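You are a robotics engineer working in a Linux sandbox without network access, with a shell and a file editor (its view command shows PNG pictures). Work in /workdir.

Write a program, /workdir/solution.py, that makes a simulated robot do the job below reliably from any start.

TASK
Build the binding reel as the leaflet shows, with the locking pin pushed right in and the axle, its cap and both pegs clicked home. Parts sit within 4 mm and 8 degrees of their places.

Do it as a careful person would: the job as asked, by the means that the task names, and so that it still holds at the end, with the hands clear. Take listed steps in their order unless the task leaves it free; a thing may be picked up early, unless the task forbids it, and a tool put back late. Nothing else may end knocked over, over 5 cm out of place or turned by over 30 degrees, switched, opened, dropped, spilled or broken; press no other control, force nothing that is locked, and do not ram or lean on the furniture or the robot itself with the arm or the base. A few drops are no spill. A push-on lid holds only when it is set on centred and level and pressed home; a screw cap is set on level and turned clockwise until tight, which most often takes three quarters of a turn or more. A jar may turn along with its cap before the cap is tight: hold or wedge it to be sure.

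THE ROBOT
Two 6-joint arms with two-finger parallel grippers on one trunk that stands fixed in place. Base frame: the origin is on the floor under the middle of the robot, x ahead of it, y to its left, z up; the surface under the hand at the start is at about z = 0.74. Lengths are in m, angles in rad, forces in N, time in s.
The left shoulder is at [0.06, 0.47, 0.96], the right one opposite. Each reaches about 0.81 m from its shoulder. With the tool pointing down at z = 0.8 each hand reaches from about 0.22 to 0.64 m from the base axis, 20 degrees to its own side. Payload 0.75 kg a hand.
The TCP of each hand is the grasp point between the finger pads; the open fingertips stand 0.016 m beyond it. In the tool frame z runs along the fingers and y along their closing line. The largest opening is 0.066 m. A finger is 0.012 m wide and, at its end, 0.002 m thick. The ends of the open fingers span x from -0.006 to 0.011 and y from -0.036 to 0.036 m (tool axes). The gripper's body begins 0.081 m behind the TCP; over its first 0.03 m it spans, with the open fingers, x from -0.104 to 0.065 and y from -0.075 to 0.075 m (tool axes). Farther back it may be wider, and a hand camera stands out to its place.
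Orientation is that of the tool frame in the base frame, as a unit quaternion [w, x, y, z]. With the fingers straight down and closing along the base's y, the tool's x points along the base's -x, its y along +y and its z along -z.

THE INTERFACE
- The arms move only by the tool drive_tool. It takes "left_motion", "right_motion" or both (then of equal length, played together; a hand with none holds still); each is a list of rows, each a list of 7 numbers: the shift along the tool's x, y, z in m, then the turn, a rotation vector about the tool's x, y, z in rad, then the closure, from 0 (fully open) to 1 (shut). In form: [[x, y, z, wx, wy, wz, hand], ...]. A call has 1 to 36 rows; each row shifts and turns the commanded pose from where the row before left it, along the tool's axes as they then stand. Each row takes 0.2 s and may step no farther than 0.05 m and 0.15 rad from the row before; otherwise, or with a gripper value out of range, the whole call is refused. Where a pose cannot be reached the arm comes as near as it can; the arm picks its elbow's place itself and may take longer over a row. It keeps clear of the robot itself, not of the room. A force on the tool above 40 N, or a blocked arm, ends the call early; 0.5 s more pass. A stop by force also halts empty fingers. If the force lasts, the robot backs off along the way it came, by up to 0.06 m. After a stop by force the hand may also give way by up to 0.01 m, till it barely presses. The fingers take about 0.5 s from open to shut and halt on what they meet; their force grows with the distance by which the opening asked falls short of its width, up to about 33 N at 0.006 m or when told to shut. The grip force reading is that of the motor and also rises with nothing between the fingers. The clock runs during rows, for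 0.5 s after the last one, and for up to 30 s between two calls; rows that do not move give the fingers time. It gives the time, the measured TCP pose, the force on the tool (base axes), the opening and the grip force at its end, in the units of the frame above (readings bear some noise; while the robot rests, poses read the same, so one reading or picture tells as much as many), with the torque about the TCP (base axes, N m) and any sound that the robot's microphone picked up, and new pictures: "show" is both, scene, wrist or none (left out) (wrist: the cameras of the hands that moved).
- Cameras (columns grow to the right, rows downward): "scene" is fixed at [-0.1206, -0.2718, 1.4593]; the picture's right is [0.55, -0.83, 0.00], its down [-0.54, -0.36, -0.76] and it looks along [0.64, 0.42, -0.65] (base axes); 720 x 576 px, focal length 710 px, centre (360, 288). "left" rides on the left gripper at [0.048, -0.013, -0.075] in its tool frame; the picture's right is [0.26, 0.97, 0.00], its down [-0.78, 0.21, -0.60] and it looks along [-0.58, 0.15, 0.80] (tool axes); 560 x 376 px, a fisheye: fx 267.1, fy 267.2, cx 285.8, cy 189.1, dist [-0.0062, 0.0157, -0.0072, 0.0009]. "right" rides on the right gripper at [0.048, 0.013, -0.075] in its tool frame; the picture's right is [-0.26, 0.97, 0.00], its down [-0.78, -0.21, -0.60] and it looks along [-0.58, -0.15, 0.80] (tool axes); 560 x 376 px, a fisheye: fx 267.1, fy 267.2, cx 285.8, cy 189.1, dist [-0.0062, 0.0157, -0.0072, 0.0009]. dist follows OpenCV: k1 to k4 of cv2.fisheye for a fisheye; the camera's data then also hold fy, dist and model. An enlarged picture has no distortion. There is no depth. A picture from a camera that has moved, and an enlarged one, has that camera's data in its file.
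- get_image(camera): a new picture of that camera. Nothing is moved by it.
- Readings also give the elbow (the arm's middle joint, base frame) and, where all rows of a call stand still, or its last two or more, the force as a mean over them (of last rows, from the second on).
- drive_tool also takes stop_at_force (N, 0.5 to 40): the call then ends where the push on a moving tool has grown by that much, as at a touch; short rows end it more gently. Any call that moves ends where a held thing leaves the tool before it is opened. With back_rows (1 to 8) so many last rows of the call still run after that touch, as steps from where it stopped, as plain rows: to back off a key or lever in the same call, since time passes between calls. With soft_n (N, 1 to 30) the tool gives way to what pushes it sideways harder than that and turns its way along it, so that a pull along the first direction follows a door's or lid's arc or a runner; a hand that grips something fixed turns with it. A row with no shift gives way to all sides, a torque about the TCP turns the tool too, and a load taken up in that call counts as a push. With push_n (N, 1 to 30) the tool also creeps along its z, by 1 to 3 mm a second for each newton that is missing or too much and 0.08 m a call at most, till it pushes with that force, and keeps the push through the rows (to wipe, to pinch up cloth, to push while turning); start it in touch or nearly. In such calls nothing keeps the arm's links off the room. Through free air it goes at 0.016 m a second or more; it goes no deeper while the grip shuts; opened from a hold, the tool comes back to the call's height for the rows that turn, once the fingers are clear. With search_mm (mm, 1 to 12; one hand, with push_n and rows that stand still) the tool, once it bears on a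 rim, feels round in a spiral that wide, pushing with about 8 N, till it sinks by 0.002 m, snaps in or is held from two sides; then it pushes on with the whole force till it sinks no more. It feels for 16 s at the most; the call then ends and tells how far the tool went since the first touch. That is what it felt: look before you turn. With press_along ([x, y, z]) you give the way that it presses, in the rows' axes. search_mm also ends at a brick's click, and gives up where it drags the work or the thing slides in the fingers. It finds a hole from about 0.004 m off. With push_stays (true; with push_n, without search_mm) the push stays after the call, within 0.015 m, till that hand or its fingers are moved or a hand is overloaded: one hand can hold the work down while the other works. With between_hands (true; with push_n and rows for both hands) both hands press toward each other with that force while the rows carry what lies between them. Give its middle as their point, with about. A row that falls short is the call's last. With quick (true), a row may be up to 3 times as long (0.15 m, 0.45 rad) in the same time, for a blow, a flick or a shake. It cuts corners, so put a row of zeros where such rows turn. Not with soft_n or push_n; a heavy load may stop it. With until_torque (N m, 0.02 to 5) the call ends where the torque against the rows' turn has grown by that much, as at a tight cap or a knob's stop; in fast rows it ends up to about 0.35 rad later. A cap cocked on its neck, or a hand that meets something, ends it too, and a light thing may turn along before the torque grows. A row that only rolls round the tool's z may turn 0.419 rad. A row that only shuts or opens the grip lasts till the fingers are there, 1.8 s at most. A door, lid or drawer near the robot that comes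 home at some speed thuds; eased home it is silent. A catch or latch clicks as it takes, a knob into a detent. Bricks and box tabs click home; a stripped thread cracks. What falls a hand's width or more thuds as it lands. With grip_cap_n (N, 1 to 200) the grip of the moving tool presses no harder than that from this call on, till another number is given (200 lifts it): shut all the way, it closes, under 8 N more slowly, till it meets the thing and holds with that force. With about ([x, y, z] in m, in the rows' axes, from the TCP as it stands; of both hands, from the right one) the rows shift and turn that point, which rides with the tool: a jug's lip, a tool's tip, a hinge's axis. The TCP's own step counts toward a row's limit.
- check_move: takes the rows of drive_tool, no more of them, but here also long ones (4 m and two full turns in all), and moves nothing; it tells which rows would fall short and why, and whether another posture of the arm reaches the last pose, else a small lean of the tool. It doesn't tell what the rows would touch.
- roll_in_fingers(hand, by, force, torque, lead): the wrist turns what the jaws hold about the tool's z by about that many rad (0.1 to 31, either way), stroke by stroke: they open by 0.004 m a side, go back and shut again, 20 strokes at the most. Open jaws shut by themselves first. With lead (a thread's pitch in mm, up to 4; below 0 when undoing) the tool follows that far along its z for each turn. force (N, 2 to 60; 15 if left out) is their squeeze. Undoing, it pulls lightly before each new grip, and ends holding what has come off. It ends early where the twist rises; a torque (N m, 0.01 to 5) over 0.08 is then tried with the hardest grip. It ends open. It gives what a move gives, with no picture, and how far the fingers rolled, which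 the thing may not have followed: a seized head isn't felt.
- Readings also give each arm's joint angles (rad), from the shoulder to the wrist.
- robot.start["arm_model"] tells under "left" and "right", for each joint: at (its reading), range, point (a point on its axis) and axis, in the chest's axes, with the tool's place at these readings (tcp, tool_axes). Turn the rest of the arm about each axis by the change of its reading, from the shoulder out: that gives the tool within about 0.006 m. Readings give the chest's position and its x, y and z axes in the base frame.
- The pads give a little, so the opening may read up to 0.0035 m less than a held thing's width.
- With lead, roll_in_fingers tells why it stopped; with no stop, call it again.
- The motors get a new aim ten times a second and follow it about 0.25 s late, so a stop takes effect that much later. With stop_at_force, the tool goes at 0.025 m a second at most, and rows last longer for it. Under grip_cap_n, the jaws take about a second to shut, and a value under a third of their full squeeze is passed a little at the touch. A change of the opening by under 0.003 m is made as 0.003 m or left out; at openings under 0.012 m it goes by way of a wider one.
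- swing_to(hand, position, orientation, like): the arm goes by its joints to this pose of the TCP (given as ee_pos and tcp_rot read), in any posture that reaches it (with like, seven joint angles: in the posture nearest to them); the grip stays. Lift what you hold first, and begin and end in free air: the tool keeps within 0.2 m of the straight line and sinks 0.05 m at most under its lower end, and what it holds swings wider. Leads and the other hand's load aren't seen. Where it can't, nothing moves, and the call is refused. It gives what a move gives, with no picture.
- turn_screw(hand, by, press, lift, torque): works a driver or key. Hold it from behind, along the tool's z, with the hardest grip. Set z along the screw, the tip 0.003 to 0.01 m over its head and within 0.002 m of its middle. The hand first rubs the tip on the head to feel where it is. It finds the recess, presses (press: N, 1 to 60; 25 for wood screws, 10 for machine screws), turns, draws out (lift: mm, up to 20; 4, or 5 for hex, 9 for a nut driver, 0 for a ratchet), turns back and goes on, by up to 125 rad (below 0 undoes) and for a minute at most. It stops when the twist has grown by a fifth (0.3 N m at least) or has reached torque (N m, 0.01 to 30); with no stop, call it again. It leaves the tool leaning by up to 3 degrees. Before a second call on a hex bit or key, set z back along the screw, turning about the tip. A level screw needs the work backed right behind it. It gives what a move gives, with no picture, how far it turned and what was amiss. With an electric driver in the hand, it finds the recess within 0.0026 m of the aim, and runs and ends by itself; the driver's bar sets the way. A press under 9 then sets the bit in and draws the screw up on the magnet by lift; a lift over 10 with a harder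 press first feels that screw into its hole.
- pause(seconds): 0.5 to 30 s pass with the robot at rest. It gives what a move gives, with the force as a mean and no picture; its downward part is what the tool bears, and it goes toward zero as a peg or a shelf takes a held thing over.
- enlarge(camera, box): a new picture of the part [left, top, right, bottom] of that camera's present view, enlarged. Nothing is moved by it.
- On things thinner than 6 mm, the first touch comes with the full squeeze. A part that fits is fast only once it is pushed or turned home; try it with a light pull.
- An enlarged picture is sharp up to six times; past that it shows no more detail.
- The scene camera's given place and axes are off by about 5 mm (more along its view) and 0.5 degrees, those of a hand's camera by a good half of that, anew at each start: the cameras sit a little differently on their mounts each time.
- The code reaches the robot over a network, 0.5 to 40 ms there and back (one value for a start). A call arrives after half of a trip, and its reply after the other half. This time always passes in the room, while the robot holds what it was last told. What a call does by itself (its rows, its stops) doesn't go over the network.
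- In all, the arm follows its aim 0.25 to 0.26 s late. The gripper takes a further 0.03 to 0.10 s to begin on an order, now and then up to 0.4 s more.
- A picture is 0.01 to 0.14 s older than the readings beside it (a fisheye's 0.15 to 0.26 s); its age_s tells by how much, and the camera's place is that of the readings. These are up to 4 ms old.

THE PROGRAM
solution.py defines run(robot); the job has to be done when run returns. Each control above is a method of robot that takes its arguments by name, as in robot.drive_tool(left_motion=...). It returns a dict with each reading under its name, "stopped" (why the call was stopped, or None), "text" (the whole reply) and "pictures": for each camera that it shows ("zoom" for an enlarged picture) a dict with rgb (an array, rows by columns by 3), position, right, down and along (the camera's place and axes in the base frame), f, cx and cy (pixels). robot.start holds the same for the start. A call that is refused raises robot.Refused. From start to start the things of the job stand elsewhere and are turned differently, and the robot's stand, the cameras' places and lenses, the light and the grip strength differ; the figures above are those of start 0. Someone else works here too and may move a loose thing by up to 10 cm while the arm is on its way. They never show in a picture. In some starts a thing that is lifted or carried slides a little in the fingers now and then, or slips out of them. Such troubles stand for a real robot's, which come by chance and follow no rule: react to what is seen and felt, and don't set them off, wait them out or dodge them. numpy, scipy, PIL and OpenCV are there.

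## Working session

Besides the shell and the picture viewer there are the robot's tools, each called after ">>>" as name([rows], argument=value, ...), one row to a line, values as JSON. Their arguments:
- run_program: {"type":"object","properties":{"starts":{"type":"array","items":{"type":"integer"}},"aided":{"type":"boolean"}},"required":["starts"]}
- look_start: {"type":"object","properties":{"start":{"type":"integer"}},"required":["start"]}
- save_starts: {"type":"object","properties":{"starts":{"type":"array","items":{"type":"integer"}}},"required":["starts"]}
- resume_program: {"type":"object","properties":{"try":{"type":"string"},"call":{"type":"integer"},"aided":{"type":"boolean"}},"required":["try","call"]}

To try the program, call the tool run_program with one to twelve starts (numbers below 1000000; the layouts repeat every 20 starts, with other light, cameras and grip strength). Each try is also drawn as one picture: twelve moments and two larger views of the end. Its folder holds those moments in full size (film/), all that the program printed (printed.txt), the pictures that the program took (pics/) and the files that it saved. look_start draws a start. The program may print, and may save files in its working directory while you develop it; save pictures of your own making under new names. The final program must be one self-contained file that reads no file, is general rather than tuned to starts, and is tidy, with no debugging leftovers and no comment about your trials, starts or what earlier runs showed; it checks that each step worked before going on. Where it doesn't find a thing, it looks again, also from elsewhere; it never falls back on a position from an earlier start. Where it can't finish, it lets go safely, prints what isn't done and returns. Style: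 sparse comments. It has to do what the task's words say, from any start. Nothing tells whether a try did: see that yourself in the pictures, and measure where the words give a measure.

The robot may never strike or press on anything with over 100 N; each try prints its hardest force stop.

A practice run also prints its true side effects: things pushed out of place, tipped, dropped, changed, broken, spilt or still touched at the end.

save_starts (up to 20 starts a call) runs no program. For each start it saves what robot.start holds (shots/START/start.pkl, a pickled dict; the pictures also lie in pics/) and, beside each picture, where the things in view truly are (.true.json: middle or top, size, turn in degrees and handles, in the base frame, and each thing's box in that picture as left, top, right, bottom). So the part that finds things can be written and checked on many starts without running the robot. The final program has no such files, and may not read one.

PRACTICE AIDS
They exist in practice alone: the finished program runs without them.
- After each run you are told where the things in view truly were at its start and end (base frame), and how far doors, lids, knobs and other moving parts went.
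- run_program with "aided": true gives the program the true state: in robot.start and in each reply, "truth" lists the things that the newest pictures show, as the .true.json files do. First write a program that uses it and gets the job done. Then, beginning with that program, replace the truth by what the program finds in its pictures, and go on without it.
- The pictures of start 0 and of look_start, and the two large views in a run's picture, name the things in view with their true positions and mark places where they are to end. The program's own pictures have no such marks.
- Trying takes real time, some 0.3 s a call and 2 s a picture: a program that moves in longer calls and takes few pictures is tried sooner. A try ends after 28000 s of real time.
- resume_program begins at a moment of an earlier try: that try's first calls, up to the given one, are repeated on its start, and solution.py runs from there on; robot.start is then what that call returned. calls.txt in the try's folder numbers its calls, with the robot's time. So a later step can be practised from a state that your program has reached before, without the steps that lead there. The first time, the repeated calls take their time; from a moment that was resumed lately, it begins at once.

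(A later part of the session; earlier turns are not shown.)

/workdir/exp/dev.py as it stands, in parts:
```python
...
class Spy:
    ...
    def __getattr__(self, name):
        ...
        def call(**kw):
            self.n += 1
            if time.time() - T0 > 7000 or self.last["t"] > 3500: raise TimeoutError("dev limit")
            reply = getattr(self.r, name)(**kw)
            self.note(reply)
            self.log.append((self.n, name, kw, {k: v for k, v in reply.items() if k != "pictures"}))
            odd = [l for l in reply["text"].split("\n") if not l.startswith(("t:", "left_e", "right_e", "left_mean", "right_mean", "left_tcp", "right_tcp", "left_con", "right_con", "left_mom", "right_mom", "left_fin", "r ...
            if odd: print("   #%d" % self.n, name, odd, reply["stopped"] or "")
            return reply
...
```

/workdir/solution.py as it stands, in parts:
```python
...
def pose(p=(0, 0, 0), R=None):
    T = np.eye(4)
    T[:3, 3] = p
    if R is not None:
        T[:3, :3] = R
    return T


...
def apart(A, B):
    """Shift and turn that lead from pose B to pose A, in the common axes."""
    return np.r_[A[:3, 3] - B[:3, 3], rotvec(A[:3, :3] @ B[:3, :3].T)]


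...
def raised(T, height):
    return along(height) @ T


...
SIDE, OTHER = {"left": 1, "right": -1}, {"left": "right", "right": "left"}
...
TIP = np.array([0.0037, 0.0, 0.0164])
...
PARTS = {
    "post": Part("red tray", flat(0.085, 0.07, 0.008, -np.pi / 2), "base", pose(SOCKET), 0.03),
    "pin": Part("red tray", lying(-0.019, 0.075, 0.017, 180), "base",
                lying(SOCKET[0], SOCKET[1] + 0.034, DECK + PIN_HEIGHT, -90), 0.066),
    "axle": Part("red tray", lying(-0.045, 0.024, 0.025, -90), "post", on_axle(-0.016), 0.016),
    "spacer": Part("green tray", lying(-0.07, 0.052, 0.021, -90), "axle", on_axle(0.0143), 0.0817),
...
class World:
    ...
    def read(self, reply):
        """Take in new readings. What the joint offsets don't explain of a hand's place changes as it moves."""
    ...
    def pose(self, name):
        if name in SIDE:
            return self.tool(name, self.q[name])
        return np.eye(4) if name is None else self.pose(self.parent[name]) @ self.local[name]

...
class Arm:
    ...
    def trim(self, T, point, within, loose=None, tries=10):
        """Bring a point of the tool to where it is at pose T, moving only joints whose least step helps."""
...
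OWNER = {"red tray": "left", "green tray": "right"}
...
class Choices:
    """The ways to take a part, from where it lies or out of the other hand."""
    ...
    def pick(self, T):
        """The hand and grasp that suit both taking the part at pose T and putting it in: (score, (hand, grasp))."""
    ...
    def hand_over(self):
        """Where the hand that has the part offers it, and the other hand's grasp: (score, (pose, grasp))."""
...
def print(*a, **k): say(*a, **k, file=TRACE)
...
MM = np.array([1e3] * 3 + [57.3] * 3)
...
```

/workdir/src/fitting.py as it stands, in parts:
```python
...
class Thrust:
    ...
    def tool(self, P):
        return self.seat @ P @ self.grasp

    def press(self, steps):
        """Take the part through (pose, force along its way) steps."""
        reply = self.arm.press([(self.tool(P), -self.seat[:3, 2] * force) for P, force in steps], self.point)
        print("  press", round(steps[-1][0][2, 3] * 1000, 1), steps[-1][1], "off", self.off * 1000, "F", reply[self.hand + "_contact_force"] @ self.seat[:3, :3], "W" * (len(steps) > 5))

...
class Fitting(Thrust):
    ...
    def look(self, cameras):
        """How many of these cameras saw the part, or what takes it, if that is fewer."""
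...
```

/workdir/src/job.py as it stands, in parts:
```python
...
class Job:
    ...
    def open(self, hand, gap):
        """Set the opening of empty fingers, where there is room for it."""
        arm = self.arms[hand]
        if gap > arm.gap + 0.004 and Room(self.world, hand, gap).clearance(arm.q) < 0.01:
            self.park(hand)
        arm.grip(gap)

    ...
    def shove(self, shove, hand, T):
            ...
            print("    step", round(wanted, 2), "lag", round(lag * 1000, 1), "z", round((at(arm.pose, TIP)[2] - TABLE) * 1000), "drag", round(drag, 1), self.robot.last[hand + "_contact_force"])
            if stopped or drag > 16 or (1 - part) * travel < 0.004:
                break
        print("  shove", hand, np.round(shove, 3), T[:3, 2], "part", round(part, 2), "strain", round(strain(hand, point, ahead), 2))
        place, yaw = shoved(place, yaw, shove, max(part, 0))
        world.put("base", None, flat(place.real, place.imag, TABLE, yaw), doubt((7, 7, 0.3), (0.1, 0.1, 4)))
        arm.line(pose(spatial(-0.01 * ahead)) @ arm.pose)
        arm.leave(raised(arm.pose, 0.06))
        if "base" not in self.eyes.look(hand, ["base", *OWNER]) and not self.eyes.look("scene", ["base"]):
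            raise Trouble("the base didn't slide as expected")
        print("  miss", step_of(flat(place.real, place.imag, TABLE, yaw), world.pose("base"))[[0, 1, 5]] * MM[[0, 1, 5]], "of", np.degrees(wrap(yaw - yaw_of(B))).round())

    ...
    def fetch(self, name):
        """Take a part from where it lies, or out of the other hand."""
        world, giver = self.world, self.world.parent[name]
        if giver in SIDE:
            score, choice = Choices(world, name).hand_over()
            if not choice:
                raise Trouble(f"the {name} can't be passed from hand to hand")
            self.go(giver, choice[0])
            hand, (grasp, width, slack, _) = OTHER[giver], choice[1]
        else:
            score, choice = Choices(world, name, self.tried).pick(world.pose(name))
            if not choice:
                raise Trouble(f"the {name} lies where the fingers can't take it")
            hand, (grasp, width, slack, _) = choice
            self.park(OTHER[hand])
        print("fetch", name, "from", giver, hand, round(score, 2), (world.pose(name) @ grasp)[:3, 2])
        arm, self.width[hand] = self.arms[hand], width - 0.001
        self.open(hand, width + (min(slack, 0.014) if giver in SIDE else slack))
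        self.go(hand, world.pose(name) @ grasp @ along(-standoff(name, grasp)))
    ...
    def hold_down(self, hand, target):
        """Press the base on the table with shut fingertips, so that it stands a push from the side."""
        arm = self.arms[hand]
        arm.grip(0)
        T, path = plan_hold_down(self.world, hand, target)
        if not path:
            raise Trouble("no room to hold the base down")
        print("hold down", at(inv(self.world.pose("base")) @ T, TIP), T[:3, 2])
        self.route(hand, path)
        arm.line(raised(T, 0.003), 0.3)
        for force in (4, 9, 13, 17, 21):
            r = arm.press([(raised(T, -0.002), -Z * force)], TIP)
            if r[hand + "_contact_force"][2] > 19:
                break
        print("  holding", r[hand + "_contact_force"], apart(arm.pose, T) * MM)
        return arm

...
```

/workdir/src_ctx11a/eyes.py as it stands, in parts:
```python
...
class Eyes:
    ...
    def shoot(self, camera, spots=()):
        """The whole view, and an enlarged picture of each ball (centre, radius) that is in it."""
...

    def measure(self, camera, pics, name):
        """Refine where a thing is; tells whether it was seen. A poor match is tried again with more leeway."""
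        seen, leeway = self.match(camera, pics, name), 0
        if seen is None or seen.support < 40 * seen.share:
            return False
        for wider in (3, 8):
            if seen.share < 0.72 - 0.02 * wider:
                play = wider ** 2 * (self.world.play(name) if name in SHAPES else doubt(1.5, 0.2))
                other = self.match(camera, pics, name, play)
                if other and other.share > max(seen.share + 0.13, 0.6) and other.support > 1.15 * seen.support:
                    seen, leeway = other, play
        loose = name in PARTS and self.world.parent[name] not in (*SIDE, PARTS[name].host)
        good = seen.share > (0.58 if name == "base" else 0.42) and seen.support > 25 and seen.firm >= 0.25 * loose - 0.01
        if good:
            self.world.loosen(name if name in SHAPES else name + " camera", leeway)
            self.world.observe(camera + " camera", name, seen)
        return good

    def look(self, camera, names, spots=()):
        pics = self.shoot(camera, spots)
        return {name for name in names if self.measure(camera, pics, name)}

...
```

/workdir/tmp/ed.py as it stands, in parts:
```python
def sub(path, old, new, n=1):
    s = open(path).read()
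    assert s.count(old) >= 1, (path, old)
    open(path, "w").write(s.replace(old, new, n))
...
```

```bash
cd /workdir; sed -n '100,200p' src/kin.py; cat src/shapes.py src/colours.py src/vision.py
```

```text
    s, o = SIDE[hand], shoulder(hand)
    R1 = rot(-s * q[0] * Z)
    elbow = o + R1 @ rot(Y * (q[1] + BEND)) @ Z * UPPER
    R3 = R1 @ rot(Y * (q[1] + q[2]))
    wrist = elbow + R3[:, 2] * FORE
    R4 = R3 @ rot(-s * q[3] * Z)
    R5 = R4 @ rot(Y * q[4])
    R6 = R5 @ rot(-s * q[5] * Z)
    axes = np.array([-s * Z, R1[:, 1], R1[:, 1], -s * R3[:, 2], R4[:, 1], -s * R5[:, 2]])
    return pose(wrist + R5[:, 2] * WRIST, R6), np.array([o, o, elbow, wrist, wrist, wrist]), axes


def fk(hand, q):
    return chain(hand, q)[0]


def jacobian(hand, q):
    T, points, axes = chain(hand, q)
    return np.c_[np.cross(axes, T[:3, 3] - points), axes].T


def ik(hand, T, margin=0.0):
    """Joint angles for a tool pose, with the elbow up and the wrist not flipped; None if out of reach."""
    s = SIDE[hand]
    w = T[:3, 3] - T[:3, 2] * WRIST - shoulder(hand)
    r, d = np.hypot(w[0], w[1]), np.linalg.norm(w)
    if not 0.1 < d < UPPER + FORE - 0.002 - margin:
        return None
    q1 = -s * np.arctan2(w[1], w[0])
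    upper = np.arctan2(r, w[2]) - np.arccos((UPPER ** 2 + d * d - FORE ** 2) / (2 * UPPER * d))
    fore = np.arctan2(r - UPPER * np.sin(upper), w[2] - UPPER * np.cos(upper)) % (2 * np.pi)
    M = (rot(-s * q1 * Z) @ rot(Y * fore)).T @ T[:3, :3]
    q = np.array([q1, upper - BEND, fore - upper + BEND, -s * np.arctan2(M[1, 2], M[0, 2]),
                  np.arccos(np.clip(M[2, 2], -1, 1)), -s * np.arctan2(M[2, 1], -M[2, 0])])
    return q if (q > LOW + 10 * margin).all() and (q < HIGH - 10 * margin).all() else None


def read_pose(reply, hand):
    return pose(reply[hand + "_ee_pos"], Rotation.from_quat(np.roll(reply[hand + "_tcp_rot"], -1)).as_matrix())


def read_joints(reply, hand):
    """The six joint angles, refined by the tool's pose, which is given with more digits."""
    q = np.delete(reply[hand + "_joint angles"], 2)
    weight = np.repeat([5.5, 0.75], 3)
    A = np.vstack([jacobian(hand, q) * weight[:, None], np.eye(6)])
    return q + np.linalg.lstsq(A, np.r_[apart(read_pose(reply, hand), fk(hand, q)) * weight, np.zeros(6)], None)[0]


Solid = namedtuple("Solid", "planes colour points middle radius")


class Shape:
    """Convex solids that hide things, and the lines, rings and tubes that show as edges."""

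    def __init__(self, tolerance=0.0001):
        self.solids, self.lines, self.rings, self.tubes, self.tolerance = [], [], [], [], tolerance

    def hull(self, points, colour):
        points = np.asarray(points, float)
        planes = np.unique(ConvexHull(points).equations.round(6), axis=0)
        middle = points.mean(0)
        self.solids.append(Solid(planes, colour, points, middle, np.linalg.norm(points - middle, axis=1).max()))
        return self

    def path(self, points, weight=1.0, hole=False):
        points = np.asarray(points, float)
        self.lines += [(a, b, weight, hole) for a, b in zip(points[:-1], points[1:])]
        return self

    def frame(self, x, y, z, weight=1.0, hole=False):
        return self.path([(x[i], y[j], z) for i, j in ((0, 0), (1, 0), (1, 1), (0, 1), (0, 0))], weight, hole)

    def block(self, x, y, z, colour):
        return self.hull([(a, b, c) for a in x for b in y for c in z], colour)

    def beam(self, a, b, half):
        corners = aim((0, 0, 0), b - a, (0.6, 0.8, 0.01))[:3, :2] @ [[1, 1, -1, -1], [1, -1, 1, -1]] * half
        return self.hull(np.vstack([a + corners.T, b + corners.T]), BLACK)

    def box(self, x, y, z, colour, foot=1.0, top=1.0, sides=1.0):
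        self.block(x, y, z, colour).frame(x, y, z[1], top).frame(x, y, z[0], foot)
        for a in x:
            for b in y:
                self.path([(a, b, z[0]), (a, b, z[1])], sides)
        return self

    def ring(self, centre, axis, radius, weight=1.0, hole=False):
        u = unit(np.cross(axis, X if abs(axis[0]) < 0.9 else Y))
        self.rings.append((np.asarray(centre, float), u * radius, np.cross(axis, u) * radius, weight, hole))
        return self

    def bore(self, centre, axis, radius, weight=1.0):
        return self.ring(centre, axis, radius, weight, True)

    def rod(self, z, radius, colour, bevel=(0, 0), ends=(1.0, 1.0), centre=(0, 0)):
        """A cylinder along z with bevelled ends; `ends` weighs the edges at either end."""
        c = np.r_[centre, 0.0]
        profile = [(z[0], radius - bevel[0]), (z[0] + bevel[0], radius), (z[1] - bevel[1], radius),
                   (z[1], radius - bevel[1])]
        a = np.linspace(0, 2 * np.pi, 32 if radius > 0.02 else 16, endpoint=False)
        self.hull([c + (r * np.cos(t), r * np.sin(t), h) for h, r in set(profile) for t in a], colour)
        for (h, r), weight in dict(zip(profile, np.repeat(ends, 2))).items():
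            self.ring(c + Z * h, Z, r, weight)
        self.tubes.append((c, profile[1][0], profile[2][0], radius))
        return self

    @cached_property
    def corners(self):
        return np.vstack([s.points for s in self.solids])

    @cached_property
    def middle(self):
        return (self.corners.min(0) + self.corners.max(0)) / 2

    @cached_property
    def radius(self):
        return np.linalg.norm(self.corners - self.middle, axis=1).max()

    def edges(self, eye, step):
        """Points on the edges as seen from `eye`: place, direction, weight, hole flag, edge number."""
        lines = list(self.lines)
        for c, z0, z1, radius in self.tubes:
            e = (eye - c)[:2]
            d = np.hypot(*e)
            if d > 1.2 * radius:
                for k in (1, -1):
                    a = np.arctan2(e[1], e[0]) + k * np.arccos(radius / d)
                    p = c + radius * np.array([np.cos(a), np.sin(a), 0])
                    lines.append((p + Z * z0, p + Z * z1, 1.0, False))
        out = []
        for a, b, weight, hole in lines:
            n = int(np.clip(np.linalg.norm(b - a) / step, 2, 150))
            t = (np.arange(n)[:, None] + 0.75) / (n + 0.5)
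            out.append(np.c_[a + t * (b - a), np.tile(np.r_[unit(b - a), weight, hole, len(out)], (n, 1))])
        for c, u, v, weight, hole in self.rings:
            n = int(np.clip(2 * np.pi * np.linalg.norm(u) / step, 12, 240))
            t = np.arange(n)[:, None] * 2 * np.pi / n
            out.append(np.c_[c + np.cos(t) * u + np.sin(t) * v, unit(np.cos(t) * v - np.sin(t) * u),
                             np.tile([weight, hole, len(out)], (n, 1))])
        out = np.vstack(out)
        out = out[out[:, 6] > 0]
        return out[:, :3], out[:, 3:6], out[:, 6], out[:, 7] > 0, out[:, 8].astype(int)

    def first_hit(self, eye, rays):
        """Distance along each ray to the shape (inf if missed) and the colour that it meets."""
        best, colour = np.full(len(rays), np.inf), np.zeros(len(rays), int)
        to = np.array([s.middle for s in self.solids]) - eye
        near = (to ** 2).sum(1) - np.maximum(rays @ to.T, 0) ** 2 < [s.radius ** 2 for s in self.solids]
        for k in np.flatnonzero(near.any(0)):
            planes, i = self.solids[k].planes, np.flatnonzero(near[:, k])
            slope = rays[i] @ planes[:, :3].T
            t = -(planes[:, :3] @ eye + planes[:, 3]) / np.where(np.abs(slope) < 1e-9, 1e-9, slope)
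            enter = np.where(slope < -1e-9, t, -np.inf).max(1)
            leave = np.where(slope > -1e-9, t, np.inf).min(1)
            hit = (enter < leave) & (enter > 0) & (enter < best[i])
            best[i[hit]], colour[i[hit]] = enter[hit], self.solids[k].colour
        return best, colour

    def clearance(self, points, far=0.05):
        """A lower bound on each point's distance from the shape, below 0 inside and `far` at the most."""
        out = np.full(len(points), far)
        for s in self.solids:
            i = np.flatnonzero(((points - s.middle) ** 2).sum(1) < (s.radius + far) ** 2)
            if len(i):
                out[i] = np.minimum(out[i], (points[i] @ s.planes[:, :3].T + s.planes[:, 3]).max(1))
        return out

    @cached_property
    def skin(self):
        """Points spread over the surface."""
        points = []
        for s in self.solids:
            for a, b, c in s.points[ConvexHull(s.points).simplices]:
                n = int(np.linalg.norm([b - a, c - a, c - b], axis=1).max() / 0.01) + 1
                u, v = np.nonzero(np.add.outer(range(n + 1), range(n + 1)) <= n)
                points.append(a + np.outer(u / n, b - a) + np.outer(v / n, c - a))
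        points = np.vstack(points)
        points = points[np.argsort(-np.linalg.norm(points - points.mean(0), axis=1))]
        return points[np.unique(np.floor(points / 0.009), axis=0, return_index=True)[1]]


# Hue range in degrees and least saturation; steel mirrors its surroundings and has no colour.
ANY, WOOD, WALNUT, TEAL, YELLOW, RED, BRASS, GREEN, PINK, BLACK = range(10)
COLOURS = {WOOD: (24, 42, 0.25), WALNUT: (5, 36, 0.1), TEAL: (150, 195, 0.2), YELLOW: (38, 58, 0.45),
           RED: (-14, 13, 0.5), BRASS: (20, 62, 0.35), GREEN: (80, 145, 0.13), PINK: (-20, 12, 0.22)}


def looks_like(rgb, colour):
    """From 0 to 1, how well each pixel has that colour."""
    hsv = cv2.cvtColor(np.clip(rgb, 0, None).astype(np.float32) / 255, cv2.COLOR_RGB2HSV)
    hue, sat, value = (hsv[..., 0] + 60) % 360 - 60, hsv[..., 1], hsv[..., 2]
    if colour == ANY:
        return np.clip((0.3 - sat) / 0.1, 0, 1)
    if colour == BLACK:
        return np.clip((0.5 - value) / 0.1, 0, 1) * np.clip((0.09 - sat * value) / 0.04, 0, 1)
    low, high, least = COLOURS[colour]
    if high < 70:
        # Where red is overexposed, warm colours turn paler and yellower.
        glare = np.clip((value - 0.86) / 0.08, 0, 1)
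        high, least = high * (1 + 0.9 * glare), least * (1 - 0.55 * glare)
    return np.clip(np.minimum(hue - low, high - hue) / 5 + 1, 0, 1) * np.clip((sat - least) / 0.08 + 1, 0, 1)


class Picture:
    def __init__(self, data, white=(1, 1, 1)):
        self.rgb = np.asarray(data["rgb"], np.float32)[..., :3] / np.asarray(white, np.float32)
        self.tone = np.log(self.rgb + 25)
        self.size = np.array(self.rgb.shape[1::-1])
        self.f = np.array([data["f"], data.get("fy", data["f"])])
        self.centre = np.array([data["cx"], data["cy"]]) - 0.5
        self.dist = np.asarray(data["dist"]) if data.get("model") == "fisheye" else None
        u, _, v = np.linalg.svd(np.c_[data["right"], data["down"], data["along"]])
        self.pose = pose(data["position"], u @ v)

    def reduced(self, k):
        small = copy.copy(self)
        small.size = self.size // k
        w, h = small.size * k
        small.rgb = cv2.resize(self.rgb[:h, :w], tuple(small.size), interpolation=cv2.INTER_AREA)
        small.tone, small.f, small.centre = np.log(small.rgb + 25), self.f / k, (self.centre + 0.5) / k - 0.5
        return small

    def project(self, p):
        if self.dist is None:
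            return p[..., :2] / np.maximum(p[..., 2:], 1e-4) * self.f + self.centre
        r = np.linalg.norm(p[..., :2], axis=-1, keepdims=True) + 1e-9
        a = np.minimum(np.arctan2(r, p[..., 2:]), 1.7)
        return p[..., :2] / r * a * np.polyval(np.r_[self.dist[::-1], 1], a * a) * self.f + self.centre

    def rays(self, px):
        m = (np.asarray(px, float) - self.centre) / self.f
        if self.dist is None:
            return unit(np.concatenate([m, np.ones_like(m[..., :1])], -1))
        r = np.linalg.norm(m, axis=-1, keepdims=True) + 1e-9
        a = r
        for _ in range(5):
            a = r / np.polyval(np.r_[self.dist[::-1], 1], a * a)
        return np.concatenate([m / r * np.sin(a), np.cos(a)], -1)

    def shows(self, px, margin=3):
        ok = ((px > margin) & (px < self.size - 1 - margin)).all(-1)
        if self.dist is not None:
            ok &= np.linalg.norm(px - self.centre, axis=-1) < 0.5 * self.size[0] - margin
        return ok

    def sample(self, image, px):
        px = px.astype(np.float32)
        return cv2.remap(image, px[..., 0], px[..., 1], cv2.INTER_LINEAR, borderMode=cv2.BORDER_REPLICATE)


def visible_edges(pic, shape, M, others, spacing=4.0):
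    """The edge points of a shape at pose M (camera frame) that neither it nor the others hide."""
    eye = inv(M)[:3, 3]
    p, d, weight, hole, edge = shape.edges(eye, spacing * max(np.linalg.norm(eye - shape.middle), 0.05) / pic.f[0])
    c = at(M, p)
    px = pic.project(c)
    along = (pic.project(at(M, p + 1e-4 * d)) - px) / 1e-4
    depth = np.linalg.norm(c, axis=1)
    keep = (c[:, 2] > 0.01) & pic.shows(px) & (np.linalg.norm(along, axis=1) > 0.12 * pic.f[0] / depth)
    p, weight, hole, edge, c, px, along, depth = (a[keep] for a in (p, weight, hole, edge, c, px, along, depth))
    along = unit(along)
    normal = along[:, ::-1] * (1, -1)
    n = len(p)
    rays = np.vstack([unit(c), pic.rays(px - 2.5 * normal), pic.rays(px + 2.5 * normal)])
    near, colour = shape.first_hit(eye, rays @ M[:3, :3])
    keep = near[:n] > depth - 0.0008
    for other, N in others:
        t = other.first_hit(inv(N)[:3, 3], rays @ N[:3, :3])[0].reshape(3, n)
        keep &= (t[0] > depth - 0.0008) & (t[1:] > depth - 0.004).all(0)
    colour = colour[n:].reshape(2, n).T
    colour[hole] = 0
    grad = np.stack([(normal * (pic.project(c + 1e-5 * a) - px)).sum(1) / 1e-5 for a in M[:3, :3].T], 1)
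    J = np.c_[grad, np.cross(p, grad)]
    return {k: v[keep] for k, v in dict(p=p, px=px, normal=normal, along=along, J=J, weight=weight,
                                        colour=colour, edge=edge).items()}


def edge_peaks(pic, e, reach, count=6):
    """For each edge point, offsets and strengths of the likeliest picture edges across it."""
    s = np.arange(-reach - 3, reach + 4)
    line = e["px"][:, None] + s[None, :, None] * e["normal"][:, None]
    a, b, c = (pic.sample(pic.tone, line + k * e["along"][:, None]) for k in (-1.2, 0, 1.2))
    tone = (a + b + c) / 3
    across = np.linalg.norm(tone[:, 2:] - tone[:, :-2], axis=2)
    skew = np.linalg.norm((c - a)[:, :-2] + (c - a)[:, 1:-1] + (c - a)[:, 2:], axis=2) / 3.6
    lo, g, hi = across[:, 1:-3], across[:, 2:-2], across[:, 3:-1]
    offset = s[3:-3] + 0.5 * (lo - hi) / np.minimum(lo - 2 * g + hi, -1e-6)
    strength = ((g > lo) & (g >= hi) & (g > 0.03)) * g * g / (g * g + 0.1 ** 2)
    strength = strength / (1 + (skew[:, 2:-2] / (0.45 * g + 1e-6)) ** 4) * pic.shows(line[:, 3:-3])
    rgb = np.exp(tone) - 25
    for side, part in enumerate((slice(1, -5), slice(5, -1))):
        for colour in set(e["colour"][:, side]) - {0}:
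            i = e["colour"][:, side] == colour
            strength[i] *= 0.05 + 0.95 * looks_like(rgb[i, part], colour)
    best = np.argsort(-strength, axis=1)[:, :count]
    return np.take_along_axis(offset, best, 1), np.take_along_axis(strength, best, 1)


def settle(J, offset, strength, weight, prior, mean, starts, widths):
    """From each start, the pose step that best lays the model's edges on picture edges."""
    x = starts
    outer = (J[:, :, None] * J[:, None, :]).reshape(len(J), 36)
    for width in widths:
        gap = offset - (x @ J.T)[..., None]
        like = strength * np.exp(-0.5 * np.minimum((gap / np.reshape(width, (-1, 1))) ** 2, 60))
        total = like.sum(2) + 0.12
        w = like.sum(2) / total * weight / width ** 2
        pull = (like * offset).sum(2) / total * weight / width ** 2
        H = (w @ outer).reshape(-1, 6, 6)
        x = np.linalg.solve(H + prior, (pull @ J + prior @ mean)[..., None])[..., 0]
    gain = (np.log((like.max(2) + 0.12) / 0.12) * weight).sum(1)
    return x, gain - 0.5 * np.einsum("ki,ij,kj->k", x - mean, prior, x - mean), H, like.max(2)


def step_of(M, N):
    D = inv(M) @ N
    return np.r_[D[:3, 3], rotvec(D[:3, :3])]


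def stepped(M, x):
    return M @ pose(x[:3], rot(x[3:]))


# share: of the edge points that match; firm: the same for the shift that they bear out least.
Fit = namedtuple("Fit", "pose info pull share firm support")


def fit(pics, shape, M0, cov, others=(), tries=40):
    """Fit a shape's pose in the camera frame to the edges in pictures taken from one place.

    Returns a Fit, or None if too little of the shape is in view.
    """
    rng = np.random.default_rng(0)
    prior, root = np.linalg.inv(cov), np.linalg.cholesky(cov)
    M, stage, most = M0, 0, 8
    blur = shape.tolerance / np.linalg.norm(at(M0, shape.middle))
    pics = [pic.reduced(int(np.clip(blur * pic.f[0] + 0.3, 1, 4))) for pic in pics]
    while stage < 3:
        found, coarse = [], 1
        for pic in pics:
            e = visible_edges(pic, shape, M, others, 5.0 if stage == 0 else 3.0)
            if len(e["p"]) < 4:
                continue
            wide = np.percentile(np.linalg.norm(e["J"] @ root, axis=1), 80)
            k = int(min(wide / 9, np.ptp(e["px"], axis=0).max() / 50, most)) if stage == 0 else 1
            if k > 1:
                pic, wide, coarse = pic.reduced(k), wide / k, max(coarse, k)
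                e = visible_edges(pic, shape, M, others, 3.0)
            reach = int(np.clip(3 * wide, 6, 60)) if stage == 0 else 10 - 3 * stage
            if len(e["p"]):
                found.append((e["J"], *edge_peaks(pic, e, reach, 6 if stage == 0 else 3), e["weight"],
                              np.bincount(e["edge"])[e["edge"]], np.linalg.norm(e["J"][:, :3], axis=1)))
        if sum(len(f[0]) for f in found) < 12:
            return None
        J, offset, strength, weight, members, scale = map(np.concatenate, zip(*found))
        data = J, offset, strength, weight / np.sqrt(members), prior, step_of(M, M0)
        if stage == 0:
            spread = np.linalg.norm(J @ root, axis=1)
            x = np.vstack([np.zeros(6), rng.normal(size=(tries - 1, 6)) @ root.T * 1.2])
            x, score = settle(*data, x, [np.hypot(k * np.minimum(spread, 40), 1.3)
                                         for k in (0.4, 0.3, 0.2, 0.12, 0.06, 0.03, 0)])[:2]
            x = x[np.argsort(-score)[:1]]
            x = np.vstack([x, x + rng.normal(size=(tries // 2, 6)) @ root.T * min(0.5, 3 / np.median(spread))])
            widths = (1.6, 1.3, 1.0, 1.0, 0.8)
        else:
            x, widths = np.zeros((1, 6)), (1.3, 1.0, 0.8, 0.8) if stage == 1 else (0.8, 0.6, 0.6)
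        x, score, H, like = settle(*data, x, widths)
        best = np.argmax(score)
        M = stepped(M, x[best])
        if stage == 0 and most > 0 and (coarse > 1 or np.abs(J @ x[best]).max() > 10):
            root, most = np.linalg.cholesky(np.linalg.inv(prior + H[best] / 60)), coarse // 3
        else:
            stage += 1
    gap = offset - (J @ x[best])[:, None]
    gap = np.take_along_axis(gap, np.argmax(strength * np.exp(-gap ** 2), 1)[:, None], 1)[:, 0]
    match = like[best] / (like[best] + 0.12) * weight
    # The points of one edge share their errors, both of the picture and of the shape's measures.
    w = match / (0.3 + members * (0.15 ** 2 + (shape.tolerance * scale) ** 2))
    found, shifts = weight * (like[best] > 0.15), J[:, :3] / scale[:, None]
    firm = np.linalg.eigvals(np.linalg.solve((shifts.T * weight) @ shifts + 1e-6 * np.eye(3), (shifts.T * found) @ shifts))
    return Fit(M, (J.T * w) @ J, (J.T * w) @ gap, found.sum() / weight.sum(), firm.real.min(), match.sum())


def coloured(pic, shape, M, others):
    """How well the picture has the shape's own colours where the shape would be in sight."""
    px = pic.project(at(M, shape.corners))
    px = np.stack(np.meshgrid(*np.linspace(px.min(0), px.max(0), 40).T), -1).reshape(-1, 2)
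    rays = pic.rays(px)
    depth, colour = shape.first_hit(inv(M)[:3, 3], rays @ M[:3, :3])
    shown = np.isfinite(depth) & pic.shows(px)
    for other, N in others:
        shown &= other.first_hit(inv(N)[:3, 3], rays @ N[:3, :3])[0] > depth - 0.002
    rgb = pic.sample(pic.rgb, px[None])
    return sum((looks_like(rgb, c)[0] * shown * (colour == c)).sum() for c in set(colour)) / (shown.sum() + 1)


def adjoint(T):
    R, p = T[:3, :3], T[:3, 3]
    return np.block([[R, np.cross(p, R.T).T], [np.zeros((3, 3)), R]])


def doubt(shift, turn):
    """A pose's covariance from spreads in mm and degrees, one value or one for each axis."""
    return np.diag(np.r_[np.broadcast_to(shift, 3) / 1000, np.radians(np.broadcast_to(turn, 3))] ** 2)


def carried(cov, T):
    A = adjoint(T)
    return A @ cov @ A.T
```

```bash
cd /workdir; cat exp/pool_all.py; grep -n "print(" src/*.py | cut -c1-110; cat tmp/p5.py
```

```text
POOL, N_DROP = list(PARTS), 6
src/fitting.py:29:        print("  press", round(steps[-1][0][2, 3] * 1000, 1), steps[-1][1], "off", self.off 
src/fitting.py:71:        print("push", name, hand, round(score, 2))
src/fitting.py:156:            print("  miss", miss * 1000, step_of(self.seat @ self.entry(0), self.world.pose
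src/fitting.py:160:            print("  trim", left * 1000)
src/fitting.py:177:        print("  engaged", self.off * 1000)
src/job.py:90:        print("SEARCH", name, near)
src/job.py:130:            print("base off", apart(B, goal)[[0, 1, 5]] * MM[[0, 1, 5]], round(station_rating(r
src/job.py:169:            print("    step", round(wanted, 2), "lag", round(lag * 1000, 1), "z", round((at(arm
src/job.py:172:        print("  shove", hand, np.round(shove, 3), T[:3, 2], "part", round(part, 2), "strain", 
src/job.py:179:        print("  miss", step_of(flat(place.real, place.imag, TABLE, yaw), world.pose("base"))[[
src/job.py:210:        print("fetch", name, "from", giver, hand, round(score, 2), (world.pose(name) @ grasp)[:
src/job.py:221:            print("  replan")
src/job.py:228:            print("  trim", arm.trim(pose(0.0055 * up) @ T, TIP, 0.0007) * 1000)
src/job.py:232:            print("  trim", arm.trim(T, TIP, 0.001, tries=6) * 1000)
src/job.py:234:        print("  gap", arm.gap, "off", step_of(T, arm.pose) * MM)
src/job.py:252:        print("  in hand", step_of(inv(grasp), world.local[name]) * MM)
src/job.py:261:        print("hold down", at(inv(self.world.pose("base")) @ T, TIP), T[:3, 2])
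src/job.py:268:        print("  holding", r[hand + "_contact_force"], apart(arm.pose, T) * MM)
src/job.py:315:            print(f"Trying again: {trouble}.")
src/job.py:340:            print("place", name, round(score, 2), score > 0 and (world.pose("base") @ place @ i
src/job.py:356:            print("  proud", proud * 1000, step_of(place_on_host(name, part.place), world.local
src/job.py:402:                print(f"The {hand} hand stays where it is: {trouble}.")
src/job.py:414:        print(f"Giving up: {trouble}. Not in place: {', '.join(undone)}.")
# coverage of dropped parts
exec(open('/workdir/tmp/p1.py').read().split("if __na"+"me__=='__main__':\n  for s in map")[0])
rest=lambda W,h: W.joints_for(h,aim((0.3,0.47*SIDE[h]-0.05,1.04),-Z,Y))
def dropped(name,seed):
    rng=np.random.default_rng(seed); s=int(rng.choice([0,1,2,3,4,5,10,11,12,13,16,19]))
    W=world_of(s); G=W.pose('green tray'); W.local['base']=STATION.setdefault(s,None) if STATION.get(s) is not None else base_station(W); STATION[s]=W.local['base']
    for h in SIDE: W.q[h]=rest(W,h)
    for n,p in PARTS.items():
        if n==name: break
        W.put(n,'base',p.place,doubt(1,1))
    a,b=W.pose(name)[:3,3],(W.pose('base')@PARTS[name].place@along(PARTS[name].stroke))[:3,3]
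    W.put(name,None,NOWHERE,doubt(1,1)); bodies=W.bodies(); R=resting_poses(name)
    downs=np.array([T[2,:3] for T in R]); kinds=np.unique(downs.round(2),axis=0); k=kinds[rng.integers(len(kinds))]
    if 'peg' in name or name=='post': k=kinds[np.abs(kinds[:,2])<.5][rng.integers((np.abs(kinds[:,2])<.5).sum())]
    R=[T for T,d in zip(R,downs) if np.allclose(d.round(2),k)]
    while True:
        p=a+rng.uniform()*(b-a)+rng.normal(size=3)*.04; p[2]=support_height(bodies,p)
        T=pose(p)@R[rng.integers(len(R))]; P=at(raised(T,.0005),SHAPES[name].skin)
        low=at(T,SHAPES[name].corners); 
        if all(sh.clearance(at(inv(N),P)).min()>0 for o,(sh,N) in bodies.items() if o!=name) and abs(p[0]-G[0,3])<.19 and all(support_height(bodies,p+.5*(c-p))==p[2] for c in low[::5]): break
    W.put(name,None,T,doubt(1,1)); return s,W,k
STATION={}
def chain_of(W,name):
    sc,ch=Choices(W,name).pick(W.pose(name))
    if not ch: return 'NONE'
    out=''; h,G=ch
    for i in range(4):
        out+=h[0].upper(); W.put(name,h,inv(G.pose),doubt(1,1)); W.gap[h]=G.width; W.gap[OTHER[h]]=.066
        s2=plan_place(W,h,name,G)[0]
        if s2>0: return out+'%.1f'%s2
        sc,ch=Choices(W,name).hand_over()
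        if not ch: return out+'-NOPASS'
        h,G=OTHER[h],ch[1]
    return out+'LOOP'
if __name__=='__main__':
  for name in sys.argv[2:]:
    print(name,end=': ',flush=True); t=time.time()
    for seed in range(int(sys.argv[1])):
        s,W,k=dropped(name,seed); p=W.pose(name)[:3,3]; r=chain_of(W,name)
        print(r+(f'[{seed} L{s} {k} {p}]' if 'NO' in r or 'LOOP' in r else ''),end=' ',flush=True)
    print('%.0fs'%(time.time()-t))
```

```bash
cd /workdir/tmp; cat > e.py <<'EOF'
from ed import *
F='../src/eyes.py'
sub(F,"    def measure(self, camera, pics, name):","    def measure(self, camera, pics, name, firm=0.0):")
sub(F,'''        loose = name in PARTS and self.world.parent[name] not in (*SIDE, PARTS[name].host)
        good = seen.share > (0.58 if name == "base" else 0.42) and seen.support > 25 and seen.firm >= 0.25 * loose - 0.01
''','''        if name in PARTS and self.world.parent[name] not in (*SIDE, PARTS[name].host):
            firm = 0.25
        good = seen.share > (0.58 if name == "base" else 0.42) and seen.support > 25 and seen.firm > firm - 0.01
''')
sub(F,'''    def look(self, camera, names, spots=()):
        pics = self.shoot(camera, spots)
        return {name for name in names if self.measure(camera, pics, name)}''','''    def look(self, camera, names, spots=(), firm=0.0):
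        pics = self.shoot(camera, spots)
        return {name for name in names if self.measure(camera, pics, name, firm)}''')
F='../src/job.py'
sub(F,'''        if "base" not in self.eyes.look(hand, ["base", *OWNER]) and not self.eyes.look("scene", ["base"]):''',
'''        if not any("base" in self.eyes.look(camera, ["base", *OWNER], firm=0.4) for camera in (hand, "scene")):''')
sub(F,'''            print("  trim", arm.trim(pose(0.0055 * up) @ T, TIP, 0.0007) * 1000)''','''            arm.trim(pose(0.0055 * up) @ T, TIP, 0.0007)''')
sub(F,'''            print("  trim", arm.trim(T, TIP, 0.001, tries=6) * 1000)''','''            arm.trim(T, TIP, 0.001, tries=6)''')
sub(F,'''            r = arm.press([(raised(T, -0.002), -Z * force)], TIP)
            if r[hand + "_contact_force"][2] > 19:
                break
        print("  holding", r[hand + "_contact_force"], apart(arm.pose, T) * MM)''','''            if arm.press([(raised(T, -0.002), -Z * force)], TIP)[hand + "_contact_force"][2] > 19:
                break
        print("  holding", self.robot.last[hand + "_contact_force"], apart(arm.pose, T) * MM)''')
sub(F,"score, choice = Choices(world, name).hand_over()","choice = Choices(world, name).hand_over()[1]")
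sub(F,"score, choice = Choices(world, name, self.tried).pick(world.pose(name))","choice = Choices(world, name, self.tried).pick(world.pose(name))[1]")
sub(F,'hand, round(score, 2), (world.pose(name) @ grasp)','hand, (world.pose(name) @ grasp)')
F='../src/fitting.py'
sub(F,"        reply = self.arm.press([(self.tool(P)","        self.arm.press([(self.tool(P)")
sub(F,'reply[self.hand + "_contact_force"] @','self.job.robot.last[self.hand + "_contact_force"] @')
EOF
python e.py; cd ..; cat > build.sh <<'EOF'
#!/bin/bash
# usage: build.sh [extra dev files...]; without any, the debug prints are left out
cd /workdir
f=""; for m in kin shapes colours vision parts world arm eyes find plan slide fitting job; do [ -f src/$m.py ] && f="$f src/$m.py"; done
if [ $# = 0 ]; then cat $f | grep -v '^ *print("' > solution.py; else cat $f "$@" > solution.py; fi
python3 -m py_compile solution.py
EOF
./build.sh; grep -n "print\|MM\|\.last" solution.py; python3 -m pyflakes solution.py 2>&1 | head; awk 'length>125' solution.py | wc -l; wc solution.py
python3 - <<'EOF'
import ast,re
s=open('/workdir/solution.py').read(); t=ast.parse(s)
names=[n.name for n in ast.walk(t) if isinstance(n,(ast.FunctionDef,ast.ClassDef))]+[x.id for n in t.body if isinstance(n,ast.Assign) for tg in n.targets for x in ast.walk(tg) if isinstance(x,ast.Name)]
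print([n for n in names if len(re.findall(r'\b'+n+r'\b',s))<2])
for f in ast.walk(t):
    if isinstance(f,ast.FunctionDef):
        st={x.id for x in ast.walk(f) if isinstance(x,ast.Name) and isinstance(x.ctx,ast.Store)}|{a.arg for a in f.args.args}
        ld={x.id for x in ast.walk(f) if isinstance(x,ast.Name) and isinstance(x.ctx,ast.Load)}
        u=st-ld-{'_','self'}
        if u: print(f.name,u)
EOF
```

```text
2177:            print(f"Trying again: {trouble}.")
2262:                print(f"The {hand} hand stays where it is: {trouble}.")
2274:        print(f"Giving up: {trouble}. Not in place: {', '.join(undone)}.")
python3.13: No module named pyflakes
10
  2276  14465 112804 solution.py
[]
```

```bash
cd /workdir; (timeout 330 python tmp/p5.py 14 post pin axle "first peg" bar > tmp/o1.txt 2>&1 &); timeout 330 python tmp/p5.py 14 spacer cap roll "plain disc" "crank disc" > tmp/o2.txt 2>&1; sleep 5; cat tmp/o1.txt; echo; cat tmp/o2.txt
```

```text
post: LRL1.0 L1.0 LR0.7 LRL1.0 LRL1.0 LRL1.0 NONE[6 L5 [0. 1. 0.] [0.57 0.29 0.76]] LRL1.0 LRL1.0 L0.6 L1.0 L0.6 LR0.4 LR0.7 83s
pin: L0.5 L0.3 L0.5 L0.5 L0.7 L0.5 L0.4 LRL0.7 L0.5 LRL0.6 L0.3 L0.5 L0.4 L0.6 60s
axle: L1.0 L0.7 L1.0 L0.7 L0.7 L1.0 L1.0 L1.0 L1.0 L1.0 L0.7 L1.0 L1.0 L0.4 70s
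first peg: LRL0.9 L0.4 LRL0.9 
spacer: L0.5 R0.5 R0.6 L0.7 L0.7 L0.7 R0.5 L0.5 L0.4 R0.5 L0.7 R0.5 L0.7 L0.5 60s
cap: RL0.6 RL0.6 R0.5 L0.4 L0.4 L0.4 RL0.6 NONE[7 L19 [ 0.  0. -1.] [0.32 0.14 0.78]] RL0.5 R0.5 L0.5 R0.5 NONE[12 L11 [-1.  0.  0.] [0.41 0.16 0.78]] NONE[13 L16 [0. 0. 1.] [0.41 0.04 0.76]] 91s
roll: R0.3 RL0.4 RL0.4 L0.4 R0.2 L0.4 RL0.4 R0.3 RL0.4 R0.3 L0.4 R0.3 LR0.3 R0.3 31s
plain disc: R0.9 RL0.9 RL0.9 L0.9 L0.9 L0.9 RL0.9 L0.9 RL0.9 R0.7 L0.9 L0.9 LR0.8 R0.9 30s
crank disc: R0.9 R0.4 R0.3 R0.3 L0.9 R0.4 R0.8 R0.8 L0.6 R0.8 R0.5 R0.4 LR0.5 R0.8 49s
```

```bash
cd /workdir; pkill -f p5.py; sed -i 's/time.time() - T0 > 7000/time.time() - T0 > 4700/' exp/dev.py; echo '
POOL, N_DROP = list(PARTS), 2' > exp/pool_all.py; ./build.sh exp/dev.py exp/pool_all.py exp/inject.py; rm -rf src_ctx11a; cp -r src src_ctx11a; df -h /workdir | tail -1; du -sh runs
```

```text
/dev/vda        252G   15G   67G  18% /
13G	runs
```

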